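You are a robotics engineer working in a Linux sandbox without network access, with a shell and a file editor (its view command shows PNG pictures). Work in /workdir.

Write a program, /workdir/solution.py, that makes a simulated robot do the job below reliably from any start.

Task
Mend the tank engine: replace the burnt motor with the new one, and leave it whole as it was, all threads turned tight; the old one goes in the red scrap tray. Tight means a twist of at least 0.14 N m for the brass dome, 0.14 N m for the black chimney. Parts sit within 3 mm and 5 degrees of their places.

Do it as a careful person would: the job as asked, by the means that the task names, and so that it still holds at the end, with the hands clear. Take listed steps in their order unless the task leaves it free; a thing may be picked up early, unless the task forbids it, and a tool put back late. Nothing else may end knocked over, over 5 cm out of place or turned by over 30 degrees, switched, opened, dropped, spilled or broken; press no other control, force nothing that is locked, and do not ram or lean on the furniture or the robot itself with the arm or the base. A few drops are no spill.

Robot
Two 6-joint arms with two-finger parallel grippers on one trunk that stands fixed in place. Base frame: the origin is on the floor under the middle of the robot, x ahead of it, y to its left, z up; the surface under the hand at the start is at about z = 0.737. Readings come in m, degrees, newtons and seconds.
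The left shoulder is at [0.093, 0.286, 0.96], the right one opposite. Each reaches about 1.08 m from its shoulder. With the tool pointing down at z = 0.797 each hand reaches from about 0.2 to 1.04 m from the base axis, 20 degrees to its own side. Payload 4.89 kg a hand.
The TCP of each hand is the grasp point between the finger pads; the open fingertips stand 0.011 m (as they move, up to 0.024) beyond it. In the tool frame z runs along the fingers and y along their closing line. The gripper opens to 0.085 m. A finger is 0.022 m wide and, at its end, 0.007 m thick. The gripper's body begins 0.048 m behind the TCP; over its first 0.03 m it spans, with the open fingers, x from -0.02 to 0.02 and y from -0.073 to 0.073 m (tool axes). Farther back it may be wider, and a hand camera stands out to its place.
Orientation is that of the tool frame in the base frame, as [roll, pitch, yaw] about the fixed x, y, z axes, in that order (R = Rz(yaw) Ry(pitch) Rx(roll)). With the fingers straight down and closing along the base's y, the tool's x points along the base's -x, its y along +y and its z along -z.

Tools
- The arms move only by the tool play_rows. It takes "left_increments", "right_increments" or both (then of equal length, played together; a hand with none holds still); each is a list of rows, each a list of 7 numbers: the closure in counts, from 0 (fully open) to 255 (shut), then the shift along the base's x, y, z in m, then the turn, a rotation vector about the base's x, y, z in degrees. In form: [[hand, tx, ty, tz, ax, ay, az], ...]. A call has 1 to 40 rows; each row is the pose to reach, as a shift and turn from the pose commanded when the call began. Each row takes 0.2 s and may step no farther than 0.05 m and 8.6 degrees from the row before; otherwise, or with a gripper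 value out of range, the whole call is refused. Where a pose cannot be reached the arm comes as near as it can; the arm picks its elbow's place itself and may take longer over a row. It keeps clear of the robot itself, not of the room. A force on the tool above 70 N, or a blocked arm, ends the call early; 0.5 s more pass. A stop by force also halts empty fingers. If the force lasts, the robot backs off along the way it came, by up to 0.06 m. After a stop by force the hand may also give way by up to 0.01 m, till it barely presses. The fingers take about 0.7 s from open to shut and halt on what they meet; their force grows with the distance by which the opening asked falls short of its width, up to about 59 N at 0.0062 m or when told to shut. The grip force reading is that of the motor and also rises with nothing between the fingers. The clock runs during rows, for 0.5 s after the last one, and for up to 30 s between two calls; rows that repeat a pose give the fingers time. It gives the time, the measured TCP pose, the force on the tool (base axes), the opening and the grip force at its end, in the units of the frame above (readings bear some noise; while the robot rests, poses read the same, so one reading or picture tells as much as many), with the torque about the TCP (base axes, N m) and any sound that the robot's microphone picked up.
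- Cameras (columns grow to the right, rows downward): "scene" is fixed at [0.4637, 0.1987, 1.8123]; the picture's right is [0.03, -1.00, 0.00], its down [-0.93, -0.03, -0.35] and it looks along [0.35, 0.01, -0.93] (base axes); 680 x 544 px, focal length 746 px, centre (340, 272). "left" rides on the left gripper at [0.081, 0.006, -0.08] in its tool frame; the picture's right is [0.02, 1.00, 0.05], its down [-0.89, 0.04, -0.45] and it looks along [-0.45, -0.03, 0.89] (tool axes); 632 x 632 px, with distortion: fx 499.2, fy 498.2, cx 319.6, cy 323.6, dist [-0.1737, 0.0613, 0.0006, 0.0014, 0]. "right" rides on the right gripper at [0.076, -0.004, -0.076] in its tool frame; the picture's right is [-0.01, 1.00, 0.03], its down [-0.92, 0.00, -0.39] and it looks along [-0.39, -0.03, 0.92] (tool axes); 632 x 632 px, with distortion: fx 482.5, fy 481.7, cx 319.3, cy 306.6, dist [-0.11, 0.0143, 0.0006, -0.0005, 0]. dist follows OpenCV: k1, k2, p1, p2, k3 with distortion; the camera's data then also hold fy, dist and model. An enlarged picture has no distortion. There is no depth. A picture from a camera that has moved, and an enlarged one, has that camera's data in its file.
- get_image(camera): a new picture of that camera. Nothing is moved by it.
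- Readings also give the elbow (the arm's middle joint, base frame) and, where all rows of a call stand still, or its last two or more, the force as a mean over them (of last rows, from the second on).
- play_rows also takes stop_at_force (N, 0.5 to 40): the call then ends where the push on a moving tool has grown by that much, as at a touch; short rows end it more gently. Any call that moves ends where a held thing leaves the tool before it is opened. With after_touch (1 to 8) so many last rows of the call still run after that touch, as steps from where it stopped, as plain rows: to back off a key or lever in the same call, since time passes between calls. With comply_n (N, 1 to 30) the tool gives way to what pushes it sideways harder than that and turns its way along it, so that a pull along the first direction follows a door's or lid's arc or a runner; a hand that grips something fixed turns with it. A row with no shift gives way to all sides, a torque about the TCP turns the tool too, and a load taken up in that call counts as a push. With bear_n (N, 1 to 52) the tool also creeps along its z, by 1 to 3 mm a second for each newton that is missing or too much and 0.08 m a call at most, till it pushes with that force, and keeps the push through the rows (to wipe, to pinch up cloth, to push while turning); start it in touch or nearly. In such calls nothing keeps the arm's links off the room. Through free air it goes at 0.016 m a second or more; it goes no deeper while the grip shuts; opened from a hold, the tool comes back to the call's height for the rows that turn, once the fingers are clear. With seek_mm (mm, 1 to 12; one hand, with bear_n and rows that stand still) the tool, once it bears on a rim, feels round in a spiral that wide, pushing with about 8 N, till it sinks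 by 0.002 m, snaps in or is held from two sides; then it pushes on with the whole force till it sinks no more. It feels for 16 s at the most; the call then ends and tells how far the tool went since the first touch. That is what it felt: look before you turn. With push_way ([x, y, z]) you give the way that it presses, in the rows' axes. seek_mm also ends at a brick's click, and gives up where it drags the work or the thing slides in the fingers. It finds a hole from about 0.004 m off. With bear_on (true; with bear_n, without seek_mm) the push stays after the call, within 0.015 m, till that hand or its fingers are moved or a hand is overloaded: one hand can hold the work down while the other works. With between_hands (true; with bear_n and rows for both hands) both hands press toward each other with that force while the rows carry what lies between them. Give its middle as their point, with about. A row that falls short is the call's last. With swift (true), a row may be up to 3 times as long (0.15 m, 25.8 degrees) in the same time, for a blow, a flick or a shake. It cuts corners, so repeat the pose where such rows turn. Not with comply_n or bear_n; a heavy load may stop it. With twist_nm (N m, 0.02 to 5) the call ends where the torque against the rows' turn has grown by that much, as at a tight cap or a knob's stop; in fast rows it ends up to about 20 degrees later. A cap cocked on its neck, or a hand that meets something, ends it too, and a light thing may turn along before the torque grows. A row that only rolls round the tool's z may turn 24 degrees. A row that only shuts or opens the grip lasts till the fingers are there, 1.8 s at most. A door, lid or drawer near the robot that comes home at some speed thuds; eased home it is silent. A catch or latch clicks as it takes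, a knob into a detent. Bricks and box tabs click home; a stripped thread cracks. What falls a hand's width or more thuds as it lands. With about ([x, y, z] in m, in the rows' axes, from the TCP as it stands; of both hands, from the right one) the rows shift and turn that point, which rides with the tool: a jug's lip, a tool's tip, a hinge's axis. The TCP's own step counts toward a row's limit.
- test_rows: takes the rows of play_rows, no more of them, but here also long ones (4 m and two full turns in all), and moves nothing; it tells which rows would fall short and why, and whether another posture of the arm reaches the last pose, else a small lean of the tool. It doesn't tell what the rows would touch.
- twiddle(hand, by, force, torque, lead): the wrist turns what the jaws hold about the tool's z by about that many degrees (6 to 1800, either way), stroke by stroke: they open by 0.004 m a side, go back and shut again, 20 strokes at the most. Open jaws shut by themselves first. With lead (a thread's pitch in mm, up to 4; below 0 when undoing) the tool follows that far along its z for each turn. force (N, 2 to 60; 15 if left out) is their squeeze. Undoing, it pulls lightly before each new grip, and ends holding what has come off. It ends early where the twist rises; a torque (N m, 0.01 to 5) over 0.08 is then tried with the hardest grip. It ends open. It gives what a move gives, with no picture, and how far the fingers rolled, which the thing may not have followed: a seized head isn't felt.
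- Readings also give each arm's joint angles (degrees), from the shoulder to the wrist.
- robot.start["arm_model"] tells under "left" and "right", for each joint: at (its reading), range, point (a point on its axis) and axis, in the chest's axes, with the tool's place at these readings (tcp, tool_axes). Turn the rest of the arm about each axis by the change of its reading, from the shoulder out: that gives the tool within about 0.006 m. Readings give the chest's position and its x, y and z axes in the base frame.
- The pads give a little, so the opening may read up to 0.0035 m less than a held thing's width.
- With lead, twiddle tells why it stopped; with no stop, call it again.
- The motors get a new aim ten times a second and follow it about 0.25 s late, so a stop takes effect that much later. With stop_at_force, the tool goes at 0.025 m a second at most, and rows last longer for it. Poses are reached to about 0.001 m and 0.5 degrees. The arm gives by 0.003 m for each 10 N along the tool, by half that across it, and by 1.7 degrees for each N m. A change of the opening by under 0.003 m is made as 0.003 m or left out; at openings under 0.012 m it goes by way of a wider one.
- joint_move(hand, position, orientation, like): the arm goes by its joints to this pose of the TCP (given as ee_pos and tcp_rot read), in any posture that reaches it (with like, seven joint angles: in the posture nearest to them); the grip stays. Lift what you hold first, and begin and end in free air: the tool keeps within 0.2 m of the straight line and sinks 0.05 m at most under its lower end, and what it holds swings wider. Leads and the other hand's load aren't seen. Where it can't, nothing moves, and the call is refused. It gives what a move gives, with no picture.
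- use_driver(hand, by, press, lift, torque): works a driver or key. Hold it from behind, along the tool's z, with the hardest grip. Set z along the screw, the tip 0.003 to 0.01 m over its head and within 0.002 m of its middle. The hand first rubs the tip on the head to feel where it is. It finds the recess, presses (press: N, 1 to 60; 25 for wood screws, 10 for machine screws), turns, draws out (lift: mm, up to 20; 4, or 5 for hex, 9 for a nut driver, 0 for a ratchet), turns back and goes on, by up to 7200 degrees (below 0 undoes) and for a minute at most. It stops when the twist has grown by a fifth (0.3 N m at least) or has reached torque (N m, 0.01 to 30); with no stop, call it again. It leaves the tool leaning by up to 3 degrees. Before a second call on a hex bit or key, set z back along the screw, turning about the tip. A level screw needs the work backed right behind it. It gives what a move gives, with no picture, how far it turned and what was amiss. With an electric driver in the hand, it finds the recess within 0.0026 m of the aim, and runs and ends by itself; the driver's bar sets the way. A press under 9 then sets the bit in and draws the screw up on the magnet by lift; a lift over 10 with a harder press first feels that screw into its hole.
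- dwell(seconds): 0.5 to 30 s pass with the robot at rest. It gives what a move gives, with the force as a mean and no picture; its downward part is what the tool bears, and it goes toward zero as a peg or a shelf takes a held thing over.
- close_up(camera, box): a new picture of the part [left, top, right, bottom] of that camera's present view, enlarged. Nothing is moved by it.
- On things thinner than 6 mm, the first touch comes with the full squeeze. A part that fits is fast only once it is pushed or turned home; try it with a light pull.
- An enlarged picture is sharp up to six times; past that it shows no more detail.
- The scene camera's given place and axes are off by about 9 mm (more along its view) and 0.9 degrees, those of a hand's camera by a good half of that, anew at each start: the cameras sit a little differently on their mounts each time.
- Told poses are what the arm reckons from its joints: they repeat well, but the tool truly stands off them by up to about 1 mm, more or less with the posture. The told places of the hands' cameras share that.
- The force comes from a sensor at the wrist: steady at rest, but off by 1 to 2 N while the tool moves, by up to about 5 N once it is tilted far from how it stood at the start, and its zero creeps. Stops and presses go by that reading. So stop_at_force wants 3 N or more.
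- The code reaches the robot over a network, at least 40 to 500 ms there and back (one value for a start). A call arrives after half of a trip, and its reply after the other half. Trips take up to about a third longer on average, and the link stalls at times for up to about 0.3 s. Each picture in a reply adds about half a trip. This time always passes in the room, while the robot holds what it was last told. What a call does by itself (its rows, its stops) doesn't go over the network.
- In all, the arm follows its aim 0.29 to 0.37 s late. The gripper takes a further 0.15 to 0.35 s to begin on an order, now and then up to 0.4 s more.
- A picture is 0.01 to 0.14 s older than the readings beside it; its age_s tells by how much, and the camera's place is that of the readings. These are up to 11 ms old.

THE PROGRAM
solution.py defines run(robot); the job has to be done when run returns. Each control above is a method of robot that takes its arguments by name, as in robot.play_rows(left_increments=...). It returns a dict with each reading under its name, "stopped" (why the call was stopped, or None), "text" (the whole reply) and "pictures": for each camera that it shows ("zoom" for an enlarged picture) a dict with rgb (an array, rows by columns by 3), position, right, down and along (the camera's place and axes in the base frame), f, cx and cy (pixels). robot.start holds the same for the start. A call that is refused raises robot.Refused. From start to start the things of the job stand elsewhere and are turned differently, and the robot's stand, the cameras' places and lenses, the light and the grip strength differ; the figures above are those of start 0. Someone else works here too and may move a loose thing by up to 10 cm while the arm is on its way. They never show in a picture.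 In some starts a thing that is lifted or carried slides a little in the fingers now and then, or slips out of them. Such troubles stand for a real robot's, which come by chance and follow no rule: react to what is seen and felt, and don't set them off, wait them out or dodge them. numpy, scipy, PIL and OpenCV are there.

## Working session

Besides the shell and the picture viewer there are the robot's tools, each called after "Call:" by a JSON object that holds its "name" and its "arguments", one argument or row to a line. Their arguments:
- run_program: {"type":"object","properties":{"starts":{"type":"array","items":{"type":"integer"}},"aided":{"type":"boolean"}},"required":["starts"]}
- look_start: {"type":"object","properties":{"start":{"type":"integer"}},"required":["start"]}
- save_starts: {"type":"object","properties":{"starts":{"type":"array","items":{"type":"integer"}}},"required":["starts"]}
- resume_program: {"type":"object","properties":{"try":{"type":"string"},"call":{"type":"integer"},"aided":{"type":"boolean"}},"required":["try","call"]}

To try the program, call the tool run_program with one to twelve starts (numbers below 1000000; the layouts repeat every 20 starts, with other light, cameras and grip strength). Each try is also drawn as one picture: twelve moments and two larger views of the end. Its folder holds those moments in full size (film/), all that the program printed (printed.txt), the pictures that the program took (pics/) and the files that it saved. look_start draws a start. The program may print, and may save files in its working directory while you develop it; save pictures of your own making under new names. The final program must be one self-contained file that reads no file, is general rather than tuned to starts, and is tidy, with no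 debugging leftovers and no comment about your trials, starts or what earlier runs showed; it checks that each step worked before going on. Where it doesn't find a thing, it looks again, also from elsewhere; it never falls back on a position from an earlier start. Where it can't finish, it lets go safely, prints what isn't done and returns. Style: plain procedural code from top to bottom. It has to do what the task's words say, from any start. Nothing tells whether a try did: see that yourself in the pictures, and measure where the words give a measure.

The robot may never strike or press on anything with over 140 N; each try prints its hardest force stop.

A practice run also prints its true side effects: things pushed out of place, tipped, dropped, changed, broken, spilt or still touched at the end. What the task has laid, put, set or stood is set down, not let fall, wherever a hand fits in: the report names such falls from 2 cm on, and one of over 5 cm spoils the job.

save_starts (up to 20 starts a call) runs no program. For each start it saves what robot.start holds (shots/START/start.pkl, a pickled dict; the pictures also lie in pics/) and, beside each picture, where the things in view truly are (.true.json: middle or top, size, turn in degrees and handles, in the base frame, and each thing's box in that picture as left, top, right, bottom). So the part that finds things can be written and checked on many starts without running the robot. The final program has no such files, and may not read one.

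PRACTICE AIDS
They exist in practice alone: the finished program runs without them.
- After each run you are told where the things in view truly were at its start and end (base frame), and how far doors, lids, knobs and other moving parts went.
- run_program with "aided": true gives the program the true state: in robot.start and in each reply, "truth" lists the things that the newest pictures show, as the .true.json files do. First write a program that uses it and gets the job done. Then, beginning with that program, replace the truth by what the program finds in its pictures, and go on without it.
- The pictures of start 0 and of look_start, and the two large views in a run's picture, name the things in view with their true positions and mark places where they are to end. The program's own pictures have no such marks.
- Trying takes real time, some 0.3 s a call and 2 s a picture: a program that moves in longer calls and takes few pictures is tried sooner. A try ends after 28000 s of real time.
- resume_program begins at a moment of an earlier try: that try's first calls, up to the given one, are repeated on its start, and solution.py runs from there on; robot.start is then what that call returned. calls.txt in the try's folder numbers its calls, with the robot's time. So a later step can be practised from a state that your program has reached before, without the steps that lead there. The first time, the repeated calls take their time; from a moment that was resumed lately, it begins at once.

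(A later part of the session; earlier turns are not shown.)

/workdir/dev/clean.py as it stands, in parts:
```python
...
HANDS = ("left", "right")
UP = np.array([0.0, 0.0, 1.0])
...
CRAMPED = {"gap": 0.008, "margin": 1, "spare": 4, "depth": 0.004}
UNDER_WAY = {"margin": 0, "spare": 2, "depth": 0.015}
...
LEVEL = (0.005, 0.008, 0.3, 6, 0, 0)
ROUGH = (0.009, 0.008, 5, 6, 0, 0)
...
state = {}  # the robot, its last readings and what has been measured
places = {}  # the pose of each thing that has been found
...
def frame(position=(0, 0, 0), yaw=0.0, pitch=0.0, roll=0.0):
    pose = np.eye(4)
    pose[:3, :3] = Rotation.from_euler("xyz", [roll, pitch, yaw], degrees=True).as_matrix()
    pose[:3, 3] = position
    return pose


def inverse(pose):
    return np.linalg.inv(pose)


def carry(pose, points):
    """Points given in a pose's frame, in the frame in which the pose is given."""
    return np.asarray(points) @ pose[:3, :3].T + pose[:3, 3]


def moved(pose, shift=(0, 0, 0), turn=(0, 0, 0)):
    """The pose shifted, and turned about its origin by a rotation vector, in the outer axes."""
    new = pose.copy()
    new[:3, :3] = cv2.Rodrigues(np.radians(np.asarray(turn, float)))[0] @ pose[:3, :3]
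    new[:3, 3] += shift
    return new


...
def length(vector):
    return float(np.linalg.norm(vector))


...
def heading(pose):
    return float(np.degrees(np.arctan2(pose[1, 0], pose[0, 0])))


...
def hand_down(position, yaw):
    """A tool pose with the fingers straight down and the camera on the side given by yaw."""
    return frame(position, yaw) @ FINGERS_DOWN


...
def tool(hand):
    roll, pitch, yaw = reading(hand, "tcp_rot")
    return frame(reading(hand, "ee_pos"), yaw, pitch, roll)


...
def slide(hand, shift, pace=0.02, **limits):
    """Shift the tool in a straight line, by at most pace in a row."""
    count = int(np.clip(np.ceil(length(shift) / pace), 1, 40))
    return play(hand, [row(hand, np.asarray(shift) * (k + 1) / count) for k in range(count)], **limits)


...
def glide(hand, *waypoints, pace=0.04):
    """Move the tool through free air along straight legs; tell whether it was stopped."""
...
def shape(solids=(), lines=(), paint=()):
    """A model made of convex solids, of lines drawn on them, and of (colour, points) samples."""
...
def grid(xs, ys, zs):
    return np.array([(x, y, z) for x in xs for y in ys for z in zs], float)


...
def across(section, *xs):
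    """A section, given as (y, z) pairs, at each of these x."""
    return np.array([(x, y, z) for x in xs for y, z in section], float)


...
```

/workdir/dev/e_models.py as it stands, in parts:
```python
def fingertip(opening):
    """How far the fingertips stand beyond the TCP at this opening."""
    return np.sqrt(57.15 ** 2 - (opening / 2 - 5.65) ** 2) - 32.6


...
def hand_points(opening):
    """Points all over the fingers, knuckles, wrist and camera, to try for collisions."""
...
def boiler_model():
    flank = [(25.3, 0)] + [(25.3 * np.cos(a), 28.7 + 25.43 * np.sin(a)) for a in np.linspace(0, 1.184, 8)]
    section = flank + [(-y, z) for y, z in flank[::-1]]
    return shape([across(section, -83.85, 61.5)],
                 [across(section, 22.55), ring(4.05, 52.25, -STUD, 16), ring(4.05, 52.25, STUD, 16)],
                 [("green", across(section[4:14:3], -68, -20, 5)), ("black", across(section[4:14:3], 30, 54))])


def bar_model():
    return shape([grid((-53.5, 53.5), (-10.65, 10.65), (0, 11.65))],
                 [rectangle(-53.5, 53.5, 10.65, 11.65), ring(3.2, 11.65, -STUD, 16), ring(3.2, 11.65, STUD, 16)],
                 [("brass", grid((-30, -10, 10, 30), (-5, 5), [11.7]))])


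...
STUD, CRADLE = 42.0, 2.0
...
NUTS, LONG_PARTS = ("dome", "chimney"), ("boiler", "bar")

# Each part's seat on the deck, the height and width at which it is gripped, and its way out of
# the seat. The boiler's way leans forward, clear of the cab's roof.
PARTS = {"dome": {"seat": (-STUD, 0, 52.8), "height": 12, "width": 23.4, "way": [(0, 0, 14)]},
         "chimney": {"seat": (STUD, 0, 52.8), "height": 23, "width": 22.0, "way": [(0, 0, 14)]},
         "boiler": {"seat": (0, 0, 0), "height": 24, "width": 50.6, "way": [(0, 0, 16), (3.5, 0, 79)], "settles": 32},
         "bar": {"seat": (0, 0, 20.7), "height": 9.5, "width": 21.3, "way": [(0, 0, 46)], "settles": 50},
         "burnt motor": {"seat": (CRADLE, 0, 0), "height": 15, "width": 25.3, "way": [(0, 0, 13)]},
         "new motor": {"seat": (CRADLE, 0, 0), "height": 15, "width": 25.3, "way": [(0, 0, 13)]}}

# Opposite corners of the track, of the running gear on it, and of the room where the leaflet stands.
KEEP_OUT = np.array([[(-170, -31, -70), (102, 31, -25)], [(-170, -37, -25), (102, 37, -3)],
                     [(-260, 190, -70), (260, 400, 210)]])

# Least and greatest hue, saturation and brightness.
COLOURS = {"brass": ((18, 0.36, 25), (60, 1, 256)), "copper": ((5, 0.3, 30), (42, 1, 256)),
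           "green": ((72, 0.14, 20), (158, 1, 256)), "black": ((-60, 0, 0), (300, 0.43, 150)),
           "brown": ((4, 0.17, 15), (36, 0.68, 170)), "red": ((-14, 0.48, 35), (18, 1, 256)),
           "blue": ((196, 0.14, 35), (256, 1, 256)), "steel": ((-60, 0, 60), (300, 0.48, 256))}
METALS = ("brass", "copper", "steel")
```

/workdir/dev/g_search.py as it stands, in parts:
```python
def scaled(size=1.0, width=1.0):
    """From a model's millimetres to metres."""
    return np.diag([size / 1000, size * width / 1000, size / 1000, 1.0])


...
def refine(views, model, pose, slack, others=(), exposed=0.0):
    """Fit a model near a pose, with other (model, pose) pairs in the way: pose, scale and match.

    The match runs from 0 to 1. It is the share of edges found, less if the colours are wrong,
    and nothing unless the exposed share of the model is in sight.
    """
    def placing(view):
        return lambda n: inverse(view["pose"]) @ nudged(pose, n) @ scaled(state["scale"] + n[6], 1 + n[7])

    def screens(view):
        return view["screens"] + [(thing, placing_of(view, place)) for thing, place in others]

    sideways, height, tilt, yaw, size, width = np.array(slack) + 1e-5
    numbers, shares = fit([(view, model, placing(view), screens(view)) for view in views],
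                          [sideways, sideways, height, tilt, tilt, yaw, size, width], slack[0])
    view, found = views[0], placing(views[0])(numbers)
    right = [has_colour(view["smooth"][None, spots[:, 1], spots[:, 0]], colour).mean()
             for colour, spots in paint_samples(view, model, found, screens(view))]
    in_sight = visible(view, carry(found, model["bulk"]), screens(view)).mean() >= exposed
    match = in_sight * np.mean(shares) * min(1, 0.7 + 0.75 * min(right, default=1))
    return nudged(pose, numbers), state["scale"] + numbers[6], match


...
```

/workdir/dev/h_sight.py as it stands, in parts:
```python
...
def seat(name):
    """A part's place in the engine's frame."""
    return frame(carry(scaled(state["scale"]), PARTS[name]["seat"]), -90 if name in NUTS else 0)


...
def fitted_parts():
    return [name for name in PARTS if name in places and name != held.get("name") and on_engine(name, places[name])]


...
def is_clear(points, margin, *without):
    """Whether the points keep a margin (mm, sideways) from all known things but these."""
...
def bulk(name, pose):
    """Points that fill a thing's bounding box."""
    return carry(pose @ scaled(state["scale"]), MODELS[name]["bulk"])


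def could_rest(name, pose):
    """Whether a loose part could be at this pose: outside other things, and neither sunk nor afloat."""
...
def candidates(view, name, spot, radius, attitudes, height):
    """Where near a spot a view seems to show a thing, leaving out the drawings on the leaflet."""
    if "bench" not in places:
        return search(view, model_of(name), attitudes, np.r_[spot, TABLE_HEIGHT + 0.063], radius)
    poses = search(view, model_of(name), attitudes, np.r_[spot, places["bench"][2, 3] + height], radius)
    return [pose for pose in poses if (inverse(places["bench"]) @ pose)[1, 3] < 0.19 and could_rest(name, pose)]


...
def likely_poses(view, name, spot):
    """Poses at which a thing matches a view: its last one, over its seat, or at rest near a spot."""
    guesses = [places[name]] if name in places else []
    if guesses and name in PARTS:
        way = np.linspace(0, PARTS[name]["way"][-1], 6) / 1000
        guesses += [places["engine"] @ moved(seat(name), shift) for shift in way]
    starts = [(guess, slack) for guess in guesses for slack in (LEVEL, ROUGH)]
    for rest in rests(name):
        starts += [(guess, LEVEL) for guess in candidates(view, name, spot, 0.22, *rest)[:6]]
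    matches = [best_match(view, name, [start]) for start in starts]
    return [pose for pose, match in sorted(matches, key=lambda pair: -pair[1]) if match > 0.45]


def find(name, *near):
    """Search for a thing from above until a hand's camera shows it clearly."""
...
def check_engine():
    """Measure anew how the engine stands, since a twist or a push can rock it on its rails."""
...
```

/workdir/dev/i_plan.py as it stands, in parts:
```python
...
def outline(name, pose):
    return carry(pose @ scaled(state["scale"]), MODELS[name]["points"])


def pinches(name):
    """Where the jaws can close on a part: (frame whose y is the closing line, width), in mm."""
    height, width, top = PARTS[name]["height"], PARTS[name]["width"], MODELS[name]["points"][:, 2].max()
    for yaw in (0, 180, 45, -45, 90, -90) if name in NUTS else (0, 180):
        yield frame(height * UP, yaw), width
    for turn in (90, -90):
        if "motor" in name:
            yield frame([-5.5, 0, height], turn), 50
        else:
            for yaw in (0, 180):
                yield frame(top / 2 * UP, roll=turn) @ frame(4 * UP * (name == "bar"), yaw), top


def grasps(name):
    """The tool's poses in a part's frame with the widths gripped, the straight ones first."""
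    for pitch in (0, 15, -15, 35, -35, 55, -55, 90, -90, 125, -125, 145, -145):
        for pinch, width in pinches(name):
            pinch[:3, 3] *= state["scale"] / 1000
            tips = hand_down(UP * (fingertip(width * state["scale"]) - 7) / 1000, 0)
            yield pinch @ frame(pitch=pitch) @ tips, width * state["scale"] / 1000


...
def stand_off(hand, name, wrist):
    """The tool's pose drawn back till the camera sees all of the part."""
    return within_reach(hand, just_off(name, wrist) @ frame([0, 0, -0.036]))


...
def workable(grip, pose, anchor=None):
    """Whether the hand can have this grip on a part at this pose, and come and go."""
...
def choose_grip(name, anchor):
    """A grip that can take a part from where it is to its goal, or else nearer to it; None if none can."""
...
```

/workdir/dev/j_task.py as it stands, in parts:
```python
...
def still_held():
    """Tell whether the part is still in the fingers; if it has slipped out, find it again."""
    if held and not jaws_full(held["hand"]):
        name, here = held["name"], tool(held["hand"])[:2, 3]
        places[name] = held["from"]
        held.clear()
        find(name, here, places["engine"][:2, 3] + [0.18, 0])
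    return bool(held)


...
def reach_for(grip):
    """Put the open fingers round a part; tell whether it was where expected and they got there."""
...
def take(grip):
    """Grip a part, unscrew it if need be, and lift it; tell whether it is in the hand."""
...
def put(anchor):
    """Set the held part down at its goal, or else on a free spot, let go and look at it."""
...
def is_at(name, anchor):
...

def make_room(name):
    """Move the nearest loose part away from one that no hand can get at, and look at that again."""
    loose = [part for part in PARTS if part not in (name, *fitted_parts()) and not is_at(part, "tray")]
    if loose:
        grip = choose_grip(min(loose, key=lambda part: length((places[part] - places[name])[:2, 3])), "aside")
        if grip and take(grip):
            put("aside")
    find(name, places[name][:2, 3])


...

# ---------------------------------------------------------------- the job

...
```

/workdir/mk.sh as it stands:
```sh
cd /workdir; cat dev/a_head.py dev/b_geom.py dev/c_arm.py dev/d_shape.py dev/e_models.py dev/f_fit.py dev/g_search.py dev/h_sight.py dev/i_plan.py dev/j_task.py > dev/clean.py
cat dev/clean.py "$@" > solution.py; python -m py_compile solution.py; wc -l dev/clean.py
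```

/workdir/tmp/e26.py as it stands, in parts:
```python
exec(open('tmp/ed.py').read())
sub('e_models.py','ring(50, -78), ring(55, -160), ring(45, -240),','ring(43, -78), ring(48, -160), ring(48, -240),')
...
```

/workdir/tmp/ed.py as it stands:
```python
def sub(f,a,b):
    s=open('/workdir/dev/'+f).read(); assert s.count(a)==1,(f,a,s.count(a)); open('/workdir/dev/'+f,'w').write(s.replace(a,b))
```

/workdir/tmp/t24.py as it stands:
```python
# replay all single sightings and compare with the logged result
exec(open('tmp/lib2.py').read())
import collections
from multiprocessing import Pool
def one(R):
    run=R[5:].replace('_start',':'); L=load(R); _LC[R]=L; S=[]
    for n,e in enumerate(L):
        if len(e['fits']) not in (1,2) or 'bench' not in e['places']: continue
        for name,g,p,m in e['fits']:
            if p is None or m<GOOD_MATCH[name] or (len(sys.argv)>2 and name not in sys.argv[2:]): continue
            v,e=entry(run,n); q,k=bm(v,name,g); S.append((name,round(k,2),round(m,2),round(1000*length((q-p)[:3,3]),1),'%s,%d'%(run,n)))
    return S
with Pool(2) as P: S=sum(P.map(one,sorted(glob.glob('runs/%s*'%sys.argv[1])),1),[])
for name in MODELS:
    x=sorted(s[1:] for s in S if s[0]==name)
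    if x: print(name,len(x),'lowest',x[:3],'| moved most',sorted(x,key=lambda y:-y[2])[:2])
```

```bash
cd /workdir && cat > tmp/e27.py <<'E'
exec(open('tmp/ed.py').read())
sub('e_models.py','''    return shape([across(section, -83.85, 61.5)],
''','''    spots = section[4:14:3] + [(-25.4, 12), (25.4, 12), (-10, -0.1), (10, -0.1)]
    return shape([across(section, -83.85, 61.5)],
''')
sub('e_models.py','across(section[4:14:3], -68, -20, 5)), ("black", across(section[4:14:3], 30, 54))','across(spots, -68, -20, 5)), ("black", across(spots, 30, 54))')
sub('e_models.py','grid((-30, -10, 10, 30), (-5, 5), [11.7])','across([(-5, 11.7), (5, 11.7), (-10.7, 6), (10.7, 6), (0, -0.1)], -30, -10, 10, 30)')
sub('g_search.py','min(1, 0.7 + 0.75 * min(right, default=1))','min(1, 0.5 + 1.5 * min(right, default=0))')
s=open('dev/e_models.py').read(); i=s.index("# Each part's seat"); j=s.index('# Least and greatest')
s=s[:i]+'''# Each part's seat on the deck, the height and width at which it is gripped, and its way out of
# the seat. The boiler's way leans forward, clear of the cab's roof.
PARTS = {"dome": {"seat": (-STUD, 0, 52.8), "height": 12, "width": 23.4, "way": [(0, 0, 14)]},
         "chimney": {"seat": (STUD, 0, 52.8), "height": 23, "width": 22.0, "way": [(0, 0, 14)]},
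         "boiler": {"seat": (0, 0, 0), "height": 24, "width": 50.6, "way": [(0, 0, 16), (3.5, 0, 79)]},
         "bar": {"seat": (0, 0, 20.7), "height": 9.5, "width": 21.3, "way": [(0, 0, 46)]},
         "burnt motor": {"seat": (CRADLE, 0, 0), "height": 15, "width": 25.3, "way": [(0, 0, 13)]},
         "new motor": {"seat": (CRADLE, 0, 0), "height": 15, "width": 25.3, "way": [(0, 0, 13)]}}

# Where the jaws close on a part that lies on its side: y, z, the roll of their closing line, the width.
SIDE_PINCH = {"dome": (0, 11.2, 90, 22.5), "chimney": (0, 17.7, 90, 35.4),
              "boiler": (2.8, 23.4, 62, 62.7), "bar": (4, 5.8, 90, 11.7)}
SETTLES = {"boiler": 22, "bar": 50}  # a roll from which the part sinks back onto its underside

# Opposite corners of the board, the track, the running gear, and the room where the leaflet stands.
KEEP_OUT = np.array([[(-423, -127, -80), (355, 165, -56)], [(-170, -31, -80), (102, 31, -25)],
                     [(-170, -37, -25), (102, 37, -3)], [(-260, 195, -80), (260, 400, 210)]])

'''+s[j:]
open('dev/e_models.py','w').write(s)
s=open('dev/i_plan.py').read(); i=s.index('def pinches'); j=s.index('def grasps')
s=s[:i]+'''def pinches(name):
    """Where the jaws can close on a part: (frame whose y is the closing line, width), in mm."""
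    height = PARTS[name]["height"]
    for yaw in (0, 180, 45, -45, 90, -90) if name in NUTS else (0, 180):
        yield frame(height * UP, yaw), PARTS[name]["width"]
    for side in (1, -1):
        if name in SIDE_PINCH:
            y, z, roll, width = SIDE_PINCH[name]
            for yaw in (0, 180):
                yield frame([0, -side * y, z], roll=side * roll) @ frame(yaw=yaw), width
        else:
            yield frame([-5.5, 0, height], side * 90), 50


'''+s[j:]
s+='''

def choose_drag(name):
    """How shut fingertips can draw a part to open ground: (grip, shift); None if they cannot."""
    pose, points = places[name], carry(scaled(), hand_points(0))
    top = np.r_[bulk(name, pose).mean(0)[:2], outline(name, pose)[:, 2].max()]
    for reach, lean, way in grid((0.04, 0.08), (0, 20, 40), (-90, -45, -135, 0, 180, 45, 135, 90)):
        along = frame(top, heading(places["bench"]) + way)
        stages = [moved(pose, share * reach * along[:3, 0] + 0.004 * UP) for share in (0, 0.35, 0.7, 1)]
        if all(is_clear(bulk(name, stage), margin, name) for stage, margin in zip(stages[1:], (0, 0, 32))):
            for hand in HANDS:
                for yaw in (0, 180):
                    wrist = along @ frame(pitch=lean) @ hand_down([-lean / 4000, 0, fingertip(0) / 1000], yaw)
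                    grip = {"name": name, "hand": hand, "grasp": inverse(pose) @ wrist, "points": points, **CRAMPED}
                    if all(workable(grip, stage) for stage in stages):
                        return {**grip, **UNDER_WAY, "width": 0, "gap": 0}, reach * along[:3, 0]
    return None
'''
open('dev/i_plan.py','w').write(s)
s=open('dev/j_task.py').read(); i=s.index('def make_room'); j=s.index('# ---------------------------------------------------------------- the job')
s=s[:i]+'''def drag(grip, shift):
    """Press the shut fingertips lightly on a part and draw it along the ground."""
    hand, name = grip["hand"], grip["name"]
    if reach_for(grip):
        slide(hand, shift, 0.004, bear_n=5, push_way=[0, 0, -1])
        glide(hand, stand_off(hand, name, tool(hand)), pace=0.02)
        places[name] = moved(places[name], shift)


def make_room(name):
    """Get at a part that cannot be gripped: draw it into the open, or move its nearest neighbour away."""
    way_out = None if name in fitted_parts() else choose_drag(name)
    loose = [part for part in PARTS if part not in (name, *fitted_parts()) and not is_at(part, "tray")]
    if way_out:
        drag(*way_out)
    elif loose:
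        grip = choose_grip(min(loose, key=lambda part: length((places[part] - places[name])[:2, 3])), "aside")
        if grip and take(grip):
            put("aside")
    find(name, places[name][:2, 3])


def bring(name, anchor):
    """Move a part to the bench, the tray or its seat on the engine, and see that it is there."""
    misses = 0
    for attempt in range(10):
        if attempt or state["twisted"]:
            check_engine()
        grip = choose_grip(name, anchor)
        if grip is None or misses == 3:
            make_room(name)
            misses = 0
        elif take(grip):
            put(anchor)
            if is_at(name, anchor):
                return
        else:
            misses += 1
    if not is_at(name, anchor):
        raise RuntimeError("the %s did not get to the %s" % (name, anchor))


'''+s[j:]
open('dev/j_task.py','w').write(s)
sub('j_task.py','find(name, here, places["engine"][:2, 3] + [0.18, 0])','find(name, here, here - [0.15, 0], places["engine"][:2, 3] + [0.18, 0])')
sub('h_sight.py','''        starts += [(guess, LEVEL) for guess in candidates(view, name, spot, 0.22, *rest)[:6]]
''','''        guesses = candidates(view, name, spot, 0.22, *rest)
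        starts += [(guess, LEVEL) for guess in guesses[:6]] + [(guess, ROUGH) for guess in guesses[:2]]
''')
sub('h_sight.py','''    return [pose for pose in poses if (inverse(places["bench"]) @ pose)[1, 3] < 0.19 and could_rest(name, pose)]
''','''    return [pose for pose in poses if -0.38 < (inverse(places["bench"]) @ pose)[1, 3] < 0.2 and could_rest(name, pose)]
''')
E
python tmp/e27.py; sh mk.sh; python tmp/t21.py 018:52,4 018:58,5 018:46,4 017:46,3 | cut -c1-150; python tmp/t24.py 016 boiler bar engine tray| cut -c1-170
```

```text
1458 dev/clean.py
018:52 22 chimney 4.3s 1.00(30 -85 -44 y-47 t93)
018:52 37 bar 3.1s 1.00(-65 -139 -43 y121 t81) 0.56(-292 -135 -47 y180 t90) 0.56(-169 -136 -45 y180 t90)
018:52 41 bar 2.6s 0.86(-84 164 -42 y-180 t94) 0.81(-24 165 -44 y180 t90) 0.66(-169 172 -56 y180 t4)
018:52 46 bar 2.9s 1.00(-66 -137 -45 y121 t82) 0.67(-197 -144 -44 y-180 t90) 0.64(5 -2 16 y1 t3)
018:58 28 boiler 8.0s 0.94(-2 -1 -1 y-0 t0)
018:58 42 new motor 3.1s 0.89(195 -56 -42 y76 t91)
018:58 48 new motor 3.0s 0.84(285 -147 -59 y22 t0)
018:58 65 boiler 6.3s 0.56(-12 -15 -6 y-1 t3) 0.49(-18 51 27 y-0 t90)
018:58 72 boiler 7.0s 0.87(-13 -18 60 y-0 t180)
018:46 29 bar 3.8s 0.98(1 1 19 y-0 t0) 0.68(113 -144 -45 y180 t90) 0.63(-7 -144 -44 y-180 t90)
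018:46 48 bar 3.6s 0.96(1 0 19 y0 t0) 0.74(98 -142 -44 y180 t89) 0.66(-166 -139 -44 y-180 t90)
018:46 51 boiler 6.8s 0.99(31 -192 -36 y15 t96) 0.79(-58 -16 50 y1 t179)
018:46 57 boiler 7.6s 0.74(33 -195 -47 y15 t85)
017:46 22 chimney 4.3s 0.55(40 -43 -43 y0 t91) 0.53(-5 -59 -42 y87 t93) 0.46(211 -96 -56 y-103 t0)
017:46 29 chimney 4.6s 0.87(45 -36 -40 y4 t96)
017:46 37 boiler 6.7s 0.69(7 3 -4 y0 t0) 0.54(-95 115 -25 y-180 t90)
engine 234 lowest [(0.78, 0.78, 0.0, '016:66,66'), (0.78, 0.78, 0.0, '016:67,52'), (0.78, 0.78, 0.0, '016:75,54')] | moved most [(0.95, 0.92, 0.2, '016:49,46'), (0.93, 0.
tray 11 lowest [(0.92, 0.92, 0.0, '016:64,32'), (0.93, 0.93, 0.0, '016:65,38'), (0.93, 0.93, 0.0, '016:66,32')] | moved most [(0.92, 0.92, 0.0, '016:64,32'), (0.93, 0.93,
boiler 62 lowest [(0.65, 0.65, 0.0, '016:66,51'), (0.66, 0.66, 0.0, '016:66,27'), (0.73, 0.73, 0.0, '016:75,45')] | moved most [(0.82, 0.82, 0.6, '016:50,55'), (0.88, 0.8
bar 59 lowest [(0.83, 0.83, 0.0, '016:50,46'), (0.88, 0.88, 0.0, '016:63,49'), (0.9, 0.9, 0.0, '016:60,43')] | moved most [(0.94, 0.91, 0.2, '016:67,43'), (0.97, 0.98, 0.
```

```bash
cd /workdir && ls && wc -l dev/*.py && cat mk.sh && ls tries 2>/dev/null | tail -5
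```

```text
__pycache__
dev
mk.sh
pics
runs
shots
solution.py
start0
tmp
    40 dev/a_head.py
   216 dev/aided1.py
    51 dev/b_geom.py
    38 dev/ba.py
    62 dev/base.py
   182 dev/c_arm.py
    86 dev/cal.py
  1458 dev/clean.py
  1189 dev/clean_v1.py
  1337 dev/clean_v2.py
    60 dev/d_shape.py
    22 dev/data.py
    24 dev/e1.py
    39 dev/e2.py
    57 dev/e3.py
    57 dev/e4.py
    49 dev/e5.py
   131 dev/e_models.py
   127 dev/f_fit.py
   118 dev/g_search.py
   269 dev/h_sight.py
   153 dev/i_plan.py
   327 dev/j_task.py
    13 dev/mont.py
    91 dev/pm.py
    11 dev/show.py
    28 dev/summ.py
    21 dev/summ1.py
    12 dev/z_break.py
    54 dev/z_log.py
    18 dev/z_slip.py
  6340 total
cd /workdir; cat dev/a_head.py dev/b_geom.py dev/c_arm.py dev/d_shape.py dev/e_models.py dev/f_fit.py dev/g_search.py dev/h_sight.py dev/i_plan.py dev/j_task.py > dev/clean.py
cat dev/clean.py "$@" > solution.py; python -m py_compile solution.py; wc -l dev/clean.py
```

```bash
cd /workdir && cat dev/a_head.py dev/b_geom.py dev/c_arm.py dev/d_shape.py dev/e_models.py
```

```text
"""Mend the tank engine: open it up, swap the burnt motor for the new one, close it again.

Lengths are in metres and angles in degrees. A pose is a 4 x 4 matrix. A part's own frame has
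its origin in the middle of its underside, x toward the engine's front and z up.
"""
import cv2
import numpy as np
from scipy.spatial import ConvexHull
from scipy.spatial.transform import Rotation

HANDS = ("left", "right")
UP = np.array([0.0, 0.0, 1.0])
FINGERS_DOWN = np.diag([1.0, -1.0, -1.0, 1.0])
FULL_OPENING = 0.085
WRIST_LIMIT = 170.0
JOINTS = [0, 1, 3, 4, 5, 6]
TABLE_HEIGHT = 0.737  # only roughly known: it sets where the search for the engine begins
THREAD_PITCH = 0.0007
SQUEEZE = 0.009  # by how much the opening asked falls short of a part's width
TIGHT = 0.14  # N m

# A grip's leeway: how much wider than the part the fingers open, the margin round the hand (mm),
# the degrees to spare in the joints, and how far below the part the hand may seem to be.
ROOMY = {"gap": 0.02, "margin": 4, "spare": 11, "depth": 0.002}
CRAMPED = {"gap": 0.008, "margin": 1, "spare": 4, "depth": 0.004}
UNDER_WAY = {"margin": 0, "spare": 2, "depth": 0.015}

# How far a thing may be from a guess: sideways, in height, in tilt, in yaw, in size and in width.
CLOSE = (0.003, 0.001, 0.3, 2, 0, 0)
LEVEL = (0.005, 0.008, 0.3, 6, 0, 0)
ROUGH = (0.009, 0.008, 5, 6, 0, 0)
UNSIZED = (0.012, 0.004, 0.5, 5, 0.03, 0.02)

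# The share of a thing's edges that a picture has to show for it to count as seen.
GOOD_MATCH = {"engine": 0.67, "tray": 0.74, "dome": 0.62, "chimney": 0.62, "boiler": 0.63, "bar": 0.78,
              "burnt motor": 0.75, "new motor": 0.7}

state = {}  # the robot, its last readings and what has been measured
places = {}  # the pose of each thing that has been found
held = {}  # the grip on the part that is in a hand, if there is one


# ---------------------------------------------------------------- poses

def frame(position=(0, 0, 0), yaw=0.0, pitch=0.0, roll=0.0):
    pose = np.eye(4)
    pose[:3, :3] = Rotation.from_euler("xyz", [roll, pitch, yaw], degrees=True).as_matrix()
    pose[:3, 3] = position
    return pose


def inverse(pose):
    return np.linalg.inv(pose)


def carry(pose, points):
    """Points given in a pose's frame, in the frame in which the pose is given."""
    return np.asarray(points) @ pose[:3, :3].T + pose[:3, 3]


def moved(pose, shift=(0, 0, 0), turn=(0, 0, 0)):
    """The pose shifted, and turned about its origin by a rotation vector, in the outer axes."""
    new = pose.copy()
    new[:3, :3] = cv2.Rodrigues(np.radians(np.asarray(turn, float)))[0] @ pose[:3, :3]
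    new[:3, 3] += shift
    return new


def turn_between(first, second):
    return Rotation.from_matrix(second[:3, :3] @ first[:3, :3].T).as_rotvec(degrees=True)


def length(vector):
    return float(np.linalg.norm(vector))


def unit(vectors):
    return vectors / (np.linalg.norm(vectors, axis=-1, keepdims=True) + 1e-12)


def heading(pose):
    return float(np.degrees(np.arctan2(pose[1, 0], pose[0, 0])))


def angle_between(first, second):
    return float(np.degrees(np.arccos(np.clip(unit(first) @ unit(second), -1, 1))))


def hand_down(position, yaw):
    """A tool pose with the fingers straight down and the camera on the side given by yaw."""
    return frame(position, yaw) @ FINGERS_DOWN


# ---------------------------------------------------------------- the arms

def reading(hand, name):
    return np.array(state["readings"][hand + "_" + name], float)


def tool(hand):
    roll, pitch, yaw = reading(hand, "tcp_rot")
    return frame(reading(hand, "ee_pos"), yaw, pitch, roll)


def other(hand):
    return HANDS[1 - HANDS.index(hand)]


def arm_base(hand):
    return np.array(state["robot"].start["arm_model"][hand]["point"][0][:2])


def nearest_hand(spot):
    return min(HANDS, key=lambda hand: length(arm_base(hand) - spot))


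def arm_pose(hand, joints):
    """The tool's pose at these joint angles, how each joint moves it, and where the joints are."""
    model = state["robot"].start["arm_model"][hand]
    chain = frame(state["readings"]["chest position"])
    axes, points = [], []
    for j in JOINTS:
        axis, point = np.array(model["axis"][j]), np.array(model["point"][j])
        axes.append(chain[:3, :3] @ axis)
        points.append(carry(chain, point))
        link = moved(np.eye(4), turn=axis * (joints[j] - model["at"][j]))
        link[:3, 3] = point - link[:3, :3] @ point
        chain = chain @ link
    tip = np.eye(4)
    tip[:3, :3], tip[:3, 3] = np.array(model["tool_axes"]).T, model["tcp"]
    pose = chain @ tip
    return pose, np.hstack([np.cross(axes, pose[:3, 3] - np.array(points)), axes]).T, np.array(points)


def joints_for(hand, pose, joints=None, spare=0):
    """Joint angles that reach the pose, the wrist's roll unbounded; None if it is out of reach."""
    joints = np.array(state["robot"].start["arm_model"][hand]["at"] if joints is None else joints)
    now, rates, _ = arm_pose(hand, joints)
    joints[6] += heading(inverse(now) @ pose) * np.sign(rates[3:, 5] @ now[:3, 2])
    for _ in range(30):
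        now, rates, _ = arm_pose(hand, joints)
        miss = np.r_[pose[:3, 3] - now[:3, 3], np.radians(turn_between(now, pose))]
        if length(miss) < 2e-4:
            return joints if abs(joints[3] - 82) < 76 - spare and abs(joints[5] - 90) < 75 - spare else None
        step = np.linalg.solve(rates.T @ rates + 1e-5 * np.eye(6), rates.T @ miss)
        joints[JOINTS] += np.degrees(step) * min(1.0, 0.4 / np.abs(step).max())
    return None


def can_reach(hand, *poses, spare=0):
    """Whether the hand reaches these poses, with so many degrees to spare in its joints."""
    for pose in poses:
        joints = joints_for(hand, pose, spare=spare)
        if joints is None or abs((joints[6] + 180) % 360 - 180) > WRIST_LIMIT + 4 - spare / 4:
            return False
    return True


def wrist_room(hand):
    """How far the downward tool can still roll: (clockwise, anticlockwise), seen from above."""
    joints = reading(hand, "joint angles")
    angle = joints[6] * np.sign(arm_pose(hand, joints)[1][5, 5])
    return WRIST_LIMIT + angle, WRIST_LIMIT - angle


def row(hand, shift=(0, 0, 0), turn=(0, 0, 0)):
    closure = 255 * (1 - np.clip(state["opening"][hand] / FULL_OPENING, 0, 1))
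    return [int(round(closure)), *map(float, shift), *map(float, turn)]


def play(hand, rows, **limits):
    """Play rows with one hand; tell whether the call was stopped."""
    reply = state["robot"].play_rows(**{hand + "_increments": rows}, **limits)
    state["readings"] = reply
    if held:
        places[held["name"]] = tool(held["hand"]) @ inverse(held["grasp"])
    return bool(reply["stopped"])


def set_jaws(hand, opening):
    state["opening"][hand] = opening
    play(hand, [row(hand)])
    return float(reading(hand, "gripper_width"))


def slide(hand, shift, pace=0.02, **limits):
    """Shift the tool in a straight line, by at most pace in a row."""
    count = int(np.clip(np.ceil(length(shift) / pace), 1, 40))
    return play(hand, [row(hand, np.asarray(shift) * (k + 1) / count) for k in range(count)], **limits)


def slide_to(hand, pose, pace=0.02, **limits):
    return slide(hand, (pose - tool(hand))[:3, 3], pace, **limits)


def leg(hand, first, last, joints, pace):
    """Poses from first to last, rolling the way that the wrist allows, and the joints at the end."""
    joints = joints_for(hand, last, joints)
    if joints is None:
        raise RuntimeError("a pose is out of the %s arm's reach" % hand)
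    tilt = unit(np.cross(first[:3, 2], last[:3, 2])) * angle_between(first[:3, 2], last[:3, 2])
    roll = heading(inverse(moved(first, turn=tilt)) @ last)
    wraps = 360 * np.round(joints[6] / 360)
    joints[6] -= wraps
    roll -= wraps * np.sign(arm_pose(hand, joints)[1][3:, 5] @ last[:3, 2])
    shift = last[:3, 3] - first[:3, 3]
    count = int(np.ceil(max(1, length(shift) / pace, np.hypot(roll, length(tilt)) / 8.4)))
    shares = np.arange(1, count + 1) / count
    return [moved(first @ frame(yaw=roll * s), shift * s, tilt * s) for s in shares], joints


def glide(hand, *waypoints, pace=0.04):
    """Move the tool through free air along straight legs; tell whether it was stopped."""
    begin, joints = tool(hand), reading(hand, "joint angles")
    path = [begin]
    for waypoint in waypoints:
        poses, joints = leg(hand, path[-1], waypoint, joints, pace)
        path += poses
    path.append(path[-1])
    for k in range(0, len(path) - 1, 40):
        rows = [row(hand, pose[:3, 3] - path[k][:3, 3], turn_between(path[k], pose))
                for pose in path[k + 1:k + 41]]
        if play(hand, rows):
            return True
    return False


def settle(hand, pose):
    """Go to a pose that has to be met exactly; tell whether the move was stopped."""
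    for _ in range(2):
        now = tool(hand)
        if length(pose[:3, 3] - now[:3, 3]) > 0.0003 or length(turn_between(now, pose)) > 0.35:
            if glide(hand, pose, pace=0.02):
                return True
    return False


def within_reach(hand, pose):
    """The pose, drawn in toward the arm's base as far as need be."""
    inward = unit(np.r_[arm_base(hand) - pose[:2, 3], 0])
    for _ in range(80):
        if joints_for(hand, pose, spare=8) is not None:
            break
        pose = moved(pose, 0.005 * inward)
    return pose


def aloft(hand, pose):
    """The pose raised to the height at which a load clears the engine."""
    return within_reach(hand, moved(pose, UP * max(0.0, state["safe height"] - pose[2, 3])))


def rest_pose(hand):
    return hand_down([0.40, 0.50 if hand == "left" else -0.50, 1.05], 180)


def retire(hand):
    """Take a hand out of the way."""
    if length(tool(hand)[:3, 3] - rest_pose(hand)[:3, 3]) > 0.02:
        glide(hand, aloft(hand, tool(hand)), rest_pose(hand), pace=0.048)


def travel(hand, goal):
    """Go up, across and down to a pose in free air; tell whether the move was stopped."""
    retire(other(hand))
    now = tool(hand)
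    if length((goal - now)[:2, 3]) < 0.02 and length(turn_between(now, goal)) < 20:
        return glide(hand, goal)
    route = [now]
    for pose in (aloft(hand, now), aloft(hand, goal), goal):
        if np.abs(pose - route[-1]).max() > 1e-6:
            route.append(pose)
    return glide(hand, *route[1:])


# ---------------------------------------------------------------- shapes (in mm)

def shape(solids=(), lines=(), paint=()):
    """A model made of convex solids, of lines drawn on them, and of (colour, points) samples."""
    pieces = [np.array(piece, float) for piece in [*solids, *lines]]
    ends = np.cumsum([len(piece) for piece in pieces])
    spans = [np.arange(end - len(piece), end) for piece, end in zip(pieces, ends)]
    faces = [np.unique(ConvexHull(solid).equations.round(4), axis=0) for solid in solids]
    points = np.vstack(pieces)
    return {"points": points, "solids": spans[:len(solids)], "faces": faces, "lines": spans[len(solids):],
            "boxes": [(np.min(solid, 0), np.max(solid, 0)) for solid in solids],
            "bulk": grid(*np.linspace(points.min(0), points.max(0), 6).T),
            "paint": [(colour, np.array(spots, float)) for colour, spots in paint]}


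def assembly(*members):
    """One model out of (model, pose) pairs, with the engine's main colours only."""
    solids, lines, paint = [], [], {}
    for model, pose in members:
        points = carry(pose, model["points"])
        solids += [points[span] for span in model["solids"]]
        lines += [points[span] for span in model["lines"]]
        for colour, spots in model["paint"]:
            paint.setdefault(colour, []).extend(carry(pose, spots))
    return shape(solids, lines, [(colour, paint[colour]) for colour in ("green", "black") if colour in paint])


def grid(xs, ys, zs):
    return np.array([(x, y, z) for x in xs for y in ys for z in zs], float)


def ring(radius, z, x=0.0, count=32):
    angles = np.linspace(0, 2 * np.pi, count + 1)
    return np.c_[x + radius * np.cos(angles), radius * np.sin(angles), np.full(count + 1, z)]


def turned(profile, x=0.0, count=32):
    """A solid of revolution from (radius, z) pairs."""
    return np.vstack([ring(radius, z, x, count)[:-1] for radius, z in profile])


def across(section, *xs):
    """A section, given as (y, z) pairs, at each of these x."""
    return np.array([(x, y, z) for x in xs for y, z in section], float)


def rectangle(x0, x1, half, z):
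    return [(x0, -half, z), (x1, -half, z), (x1, half, z), (x0, half, z), (x0, -half, z)]


def rounded(width, height, radius):
    """The closed outline of a rectangle with round corners that stands on z = 0."""
    outline = []
    for quarter, (sy, sz) in enumerate([(1, 1), (-1, 1), (-1, -1), (1, -1)]):
        for angle in np.radians(90 * quarter + np.linspace(0, 90, 6)):
            outline.append((sy * (width / 2 - radius) + radius * np.cos(angle),
                            height / 2 + sz * (height / 2 - radius) + radius * np.sin(angle)))
    return outline + outline[:1]


def fingertip(opening):
    """How far the fingertips stand beyond the TCP at this opening."""
    return np.sqrt(57.15 ** 2 - (opening / 2 - 5.65) ** 2) - 32.6


def pad_face(opening, y):
    corners = [(x, max(z, 5)) for x, z in rounded(21.9, 42.5, 4.8)[:12] + [(-10.95, 0), (10.95, 0)]]
    return [(x, y, z - 42.5 + fingertip(opening)) for x, z in corners]


def pads_model(opening):
    solids, lines = [], []
    for side in (-1, 1):
        inner, seam, outer = (pad_face(opening, side * (opening / 2 + y)) for y in (0.07, 1.65, 6.7))
        solids.append(inner + outer)
        lines += [[seam[-1], seam[0]], [inner[-1], outer[-1]]]
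    return shape(solids, lines)


def fingers_model(opening):
    """A roomy outline of all that the fingers hide from the hand's camera."""
    tip, solids = fingertip(opening), []
    for side in (-1, 1):
        y = side * (opening / 2 + np.array([-4, -0.3, 6, 14, 24, 40]))
        solids += [grid((-12, 12), y[1:4], (tip + 1, tip - 60)),
                   np.vstack([grid((-9, 9), y[2:4], [tip - 4]), grid((-14, 14), y[2:5], [tip - 36])]),
                   grid((-20, 20), y, (tip - 35, tip - 70))]
    return shape(solids)


def hand_points(opening):
    """Points all over the fingers, knuckles, wrist and camera, to try for collisions."""
    tip, half = fingertip(opening), opening / 2
    side = np.vstack([pad_face(opening, half), pad_face(opening, half + 7),
                      grid((-8, 0, 8), [half + 14], [tip - 7]),
                      grid(np.linspace(-20, 20, 6), np.linspace(half, half + 24, 4), [tip - 36]),
                      grid(np.linspace(-20, 20, 6), np.linspace(half, min(half + 50, 73), 6), [-36])])
    return np.vstack([side, side * [1, -1, 1], ring(43, -78), ring(48, -160), ring(48, -240),
                      grid(np.linspace(50, 110, 8), np.linspace(-30, 30, 8), [-66])])


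def dome_model():
    return shape([turned([(13.15, 0), (11.7, 2.8)]), turned([(11.7, 1), (11.7, 15.15), (9.25, 21), (3, 22.5)])],
                 [ring(9.25, 21), ring(2.6, 0)], [("brass", turned([(11.7, 9), (5, 22.1)], count=8))])


def chimney_model():
    return shape([turned([(12.2, 0), (8.75, 5.25)]), turned([(8.75, 1), (8.75, 32)]),
                  turned([(8.75, 27.8), (11.35, 31.05), (10.45, 35.35)])],
                 [ring(6.75, 35.35), ring(10.45, 35.35), ring(2.6, 0)],
                 [("copper", turned([(8.6, 35.4), (11, 33.2)], count=8)),
                  ("black", turned([(3, 35.4), (8.8, 16)], count=6)), ("black", turned([(11, 2)], count=16))])


def boiler_model():
    flank = [(25.3, 0)] + [(25.3 * np.cos(a), 28.7 + 25.43 * np.sin(a)) for a in np.linspace(0, 1.184, 8)]
    section = flank + [(-y, z) for y, z in flank[::-1]]
    spots = section[4:14:3] + [(-25.4, 12), (25.4, 12), (-10, -0.1), (10, -0.1)]
    return shape([across(section, -83.85, 61.5)],
                 [across(section, 22.55), ring(4.05, 52.25, -STUD, 16), ring(4.05, 52.25, STUD, 16)],
                 [("green", across(spots, -68, -20, 5)), ("black", across(spots, 30, 54))])


def bar_model():
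    return shape([grid((-53.5, 53.5), (-10.65, 10.65), (0, 11.65))],
                 [rectangle(-53.5, 53.5, 10.65, 11.65), ring(3.2, 11.65, -STUD, 16), ring(3.2, 11.65, STUD, 16)],
                 [("brass", across([(-5, 11.7), (5, 11.7), (-10.7, 6), (10.7, 6), (0, -0.1)], -30, -10, 10, 30))])


def motor_model(cap_colour, can_colour):
    section = rounded(25.3, 20.45, 4.95)
    pinion = [(y, z + 10.2) for y, z, _ in ring(4, 0, count=12)]
    spots = [(-12.7, 10), (-6, 20.5), (0, 20.5), (6, 20.5), (12.7, 10), (0, -0.1)]
    return shape([across(section, -19.35, 19.35), across(pinion, -30.6, -22.9)],
                 [across(section, x) for x in (-19.35, 12.7, 19.35)],
                 [(cap_colour, across(spots, 16)), (can_colour, across(spots, -16, -12, 6, 10))])


def chassis_model():
    roof = [(35.75 * t, 73 - 8.5 * t * t) for t in np.linspace(-1, 1, 9)]
    solids = [grid((-138.5, 70.85), (-35.9, 35.9), (-0.5, 0)), grid((-136.3, -87), (-32.7, 32.7), (0, 64.5)),
              across(roof, -138.9, -84.95)]
    lines = []
    for end in (-1, 1):
        solids += [turned([(4.9, 0), (4.9, 20.9)], end * STUD, 16),
                   turned([(2.45, 20.9), (2.45, 60.3), (1.5, 61.25)], end * STUD, 16),
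                   grid(CRADLE + end * np.array([20.3, 23]), (-16.25, 16.25), (0, 5.7))]
        bracket = [(23, 16.25), (11.7, 16.25), (11.7, 13.55), (20.3, 13.55)]
        bracket += [(x, -y) for x, y in bracket[::-1]] + bracket[:1]
        lines += [ring(4.9, 20.9, end * STUD, 16), [(CRADLE + end * x, y, 5.7) for x, y in bracket]]
    return shape(solids, lines, [("black", grid((-60, -20, 20, 50, 65), (-30, 30), [0]))])


def tray_model():
    rim, foot = ([(x, y - width / 2, z) for x, y in rounded(long, width, 8)]
                 for long, width, z in ((121, 93.2, 24.9), (108, 82, 0)))
    return shape([rim + foot], paint=[("red", grid((-45, -15, 15, 45), (-32, 0, 32), [25]))])


STUD, CRADLE = 42.0, 2.0
MODELS = {"engine": chassis_model(), "tray": tray_model(), "dome": dome_model(), "chimney": chimney_model(),
          "boiler": boiler_model(), "bar": bar_model(), "burnt motor": motor_model("brown", "brown"),
          "new motor": motor_model("blue", "steel")}
NUTS, LONG_PARTS = ("dome", "chimney"), ("boiler", "bar")

# Each part's seat on the deck, the height and width at which it is gripped, and its way out of
# the seat. The boiler's way leans forward, clear of the cab's roof.
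PARTS = {"dome": {"seat": (-STUD, 0, 52.8), "height": 12, "width": 23.4, "way": [(0, 0, 14)]},
         "chimney": {"seat": (STUD, 0, 52.8), "height": 23, "width": 22.0, "way": [(0, 0, 14)]},
         "boiler": {"seat": (0, 0, 0), "height": 24, "width": 50.6, "way": [(0, 0, 16), (3.5, 0, 79)]},
         "bar": {"seat": (0, 0, 20.7), "height": 9.5, "width": 21.3, "way": [(0, 0, 46)]},
         "burnt motor": {"seat": (CRADLE, 0, 0), "height": 15, "width": 25.3, "way": [(0, 0, 13)]},
         "new motor": {"seat": (CRADLE, 0, 0), "height": 15, "width": 25.3, "way": [(0, 0, 13)]}}

# Where the jaws close on a part that lies on its side: y, z, the roll of their closing line, the width.
SIDE_PINCH = {"dome": (0, 11.2, 90, 22.5), "chimney": (0, 17.7, 90, 35.4),
              "boiler": (2.8, 23.4, 62, 62.7), "bar": (4, 5.8, 90, 11.7)}
SETTLES = {"boiler": 22, "bar": 50}  # a roll from which the part sinks back onto its underside

# Opposite corners of the board, the track, the running gear, and the room where the leaflet stands.
KEEP_OUT = np.array([[(-423, -127, -80), (355, 165, -56)], [(-170, -31, -80), (102, 31, -25)],
                     [(-170, -37, -25), (102, 37, -3)], [(-260, 195, -80), (260, 400, 210)]])

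# Least and greatest hue, saturation and brightness.
COLOURS = {"brass": ((18, 0.36, 25), (60, 1, 256)), "copper": ((5, 0.3, 30), (42, 1, 256)),
           "green": ((72, 0.14, 20), (158, 1, 256)), "black": ((-60, 0, 0), (300, 0.43, 150)),
           "brown": ((4, 0.17, 15), (36, 0.68, 170)), "red": ((-14, 0.48, 35), (18, 1, 256)),
           "blue": ((196, 0.14, 35), (256, 1, 256)), "steel": ((-60, 0, 60), (300, 0.48, 256))}
METALS = ("brass", "copper", "steel")
```

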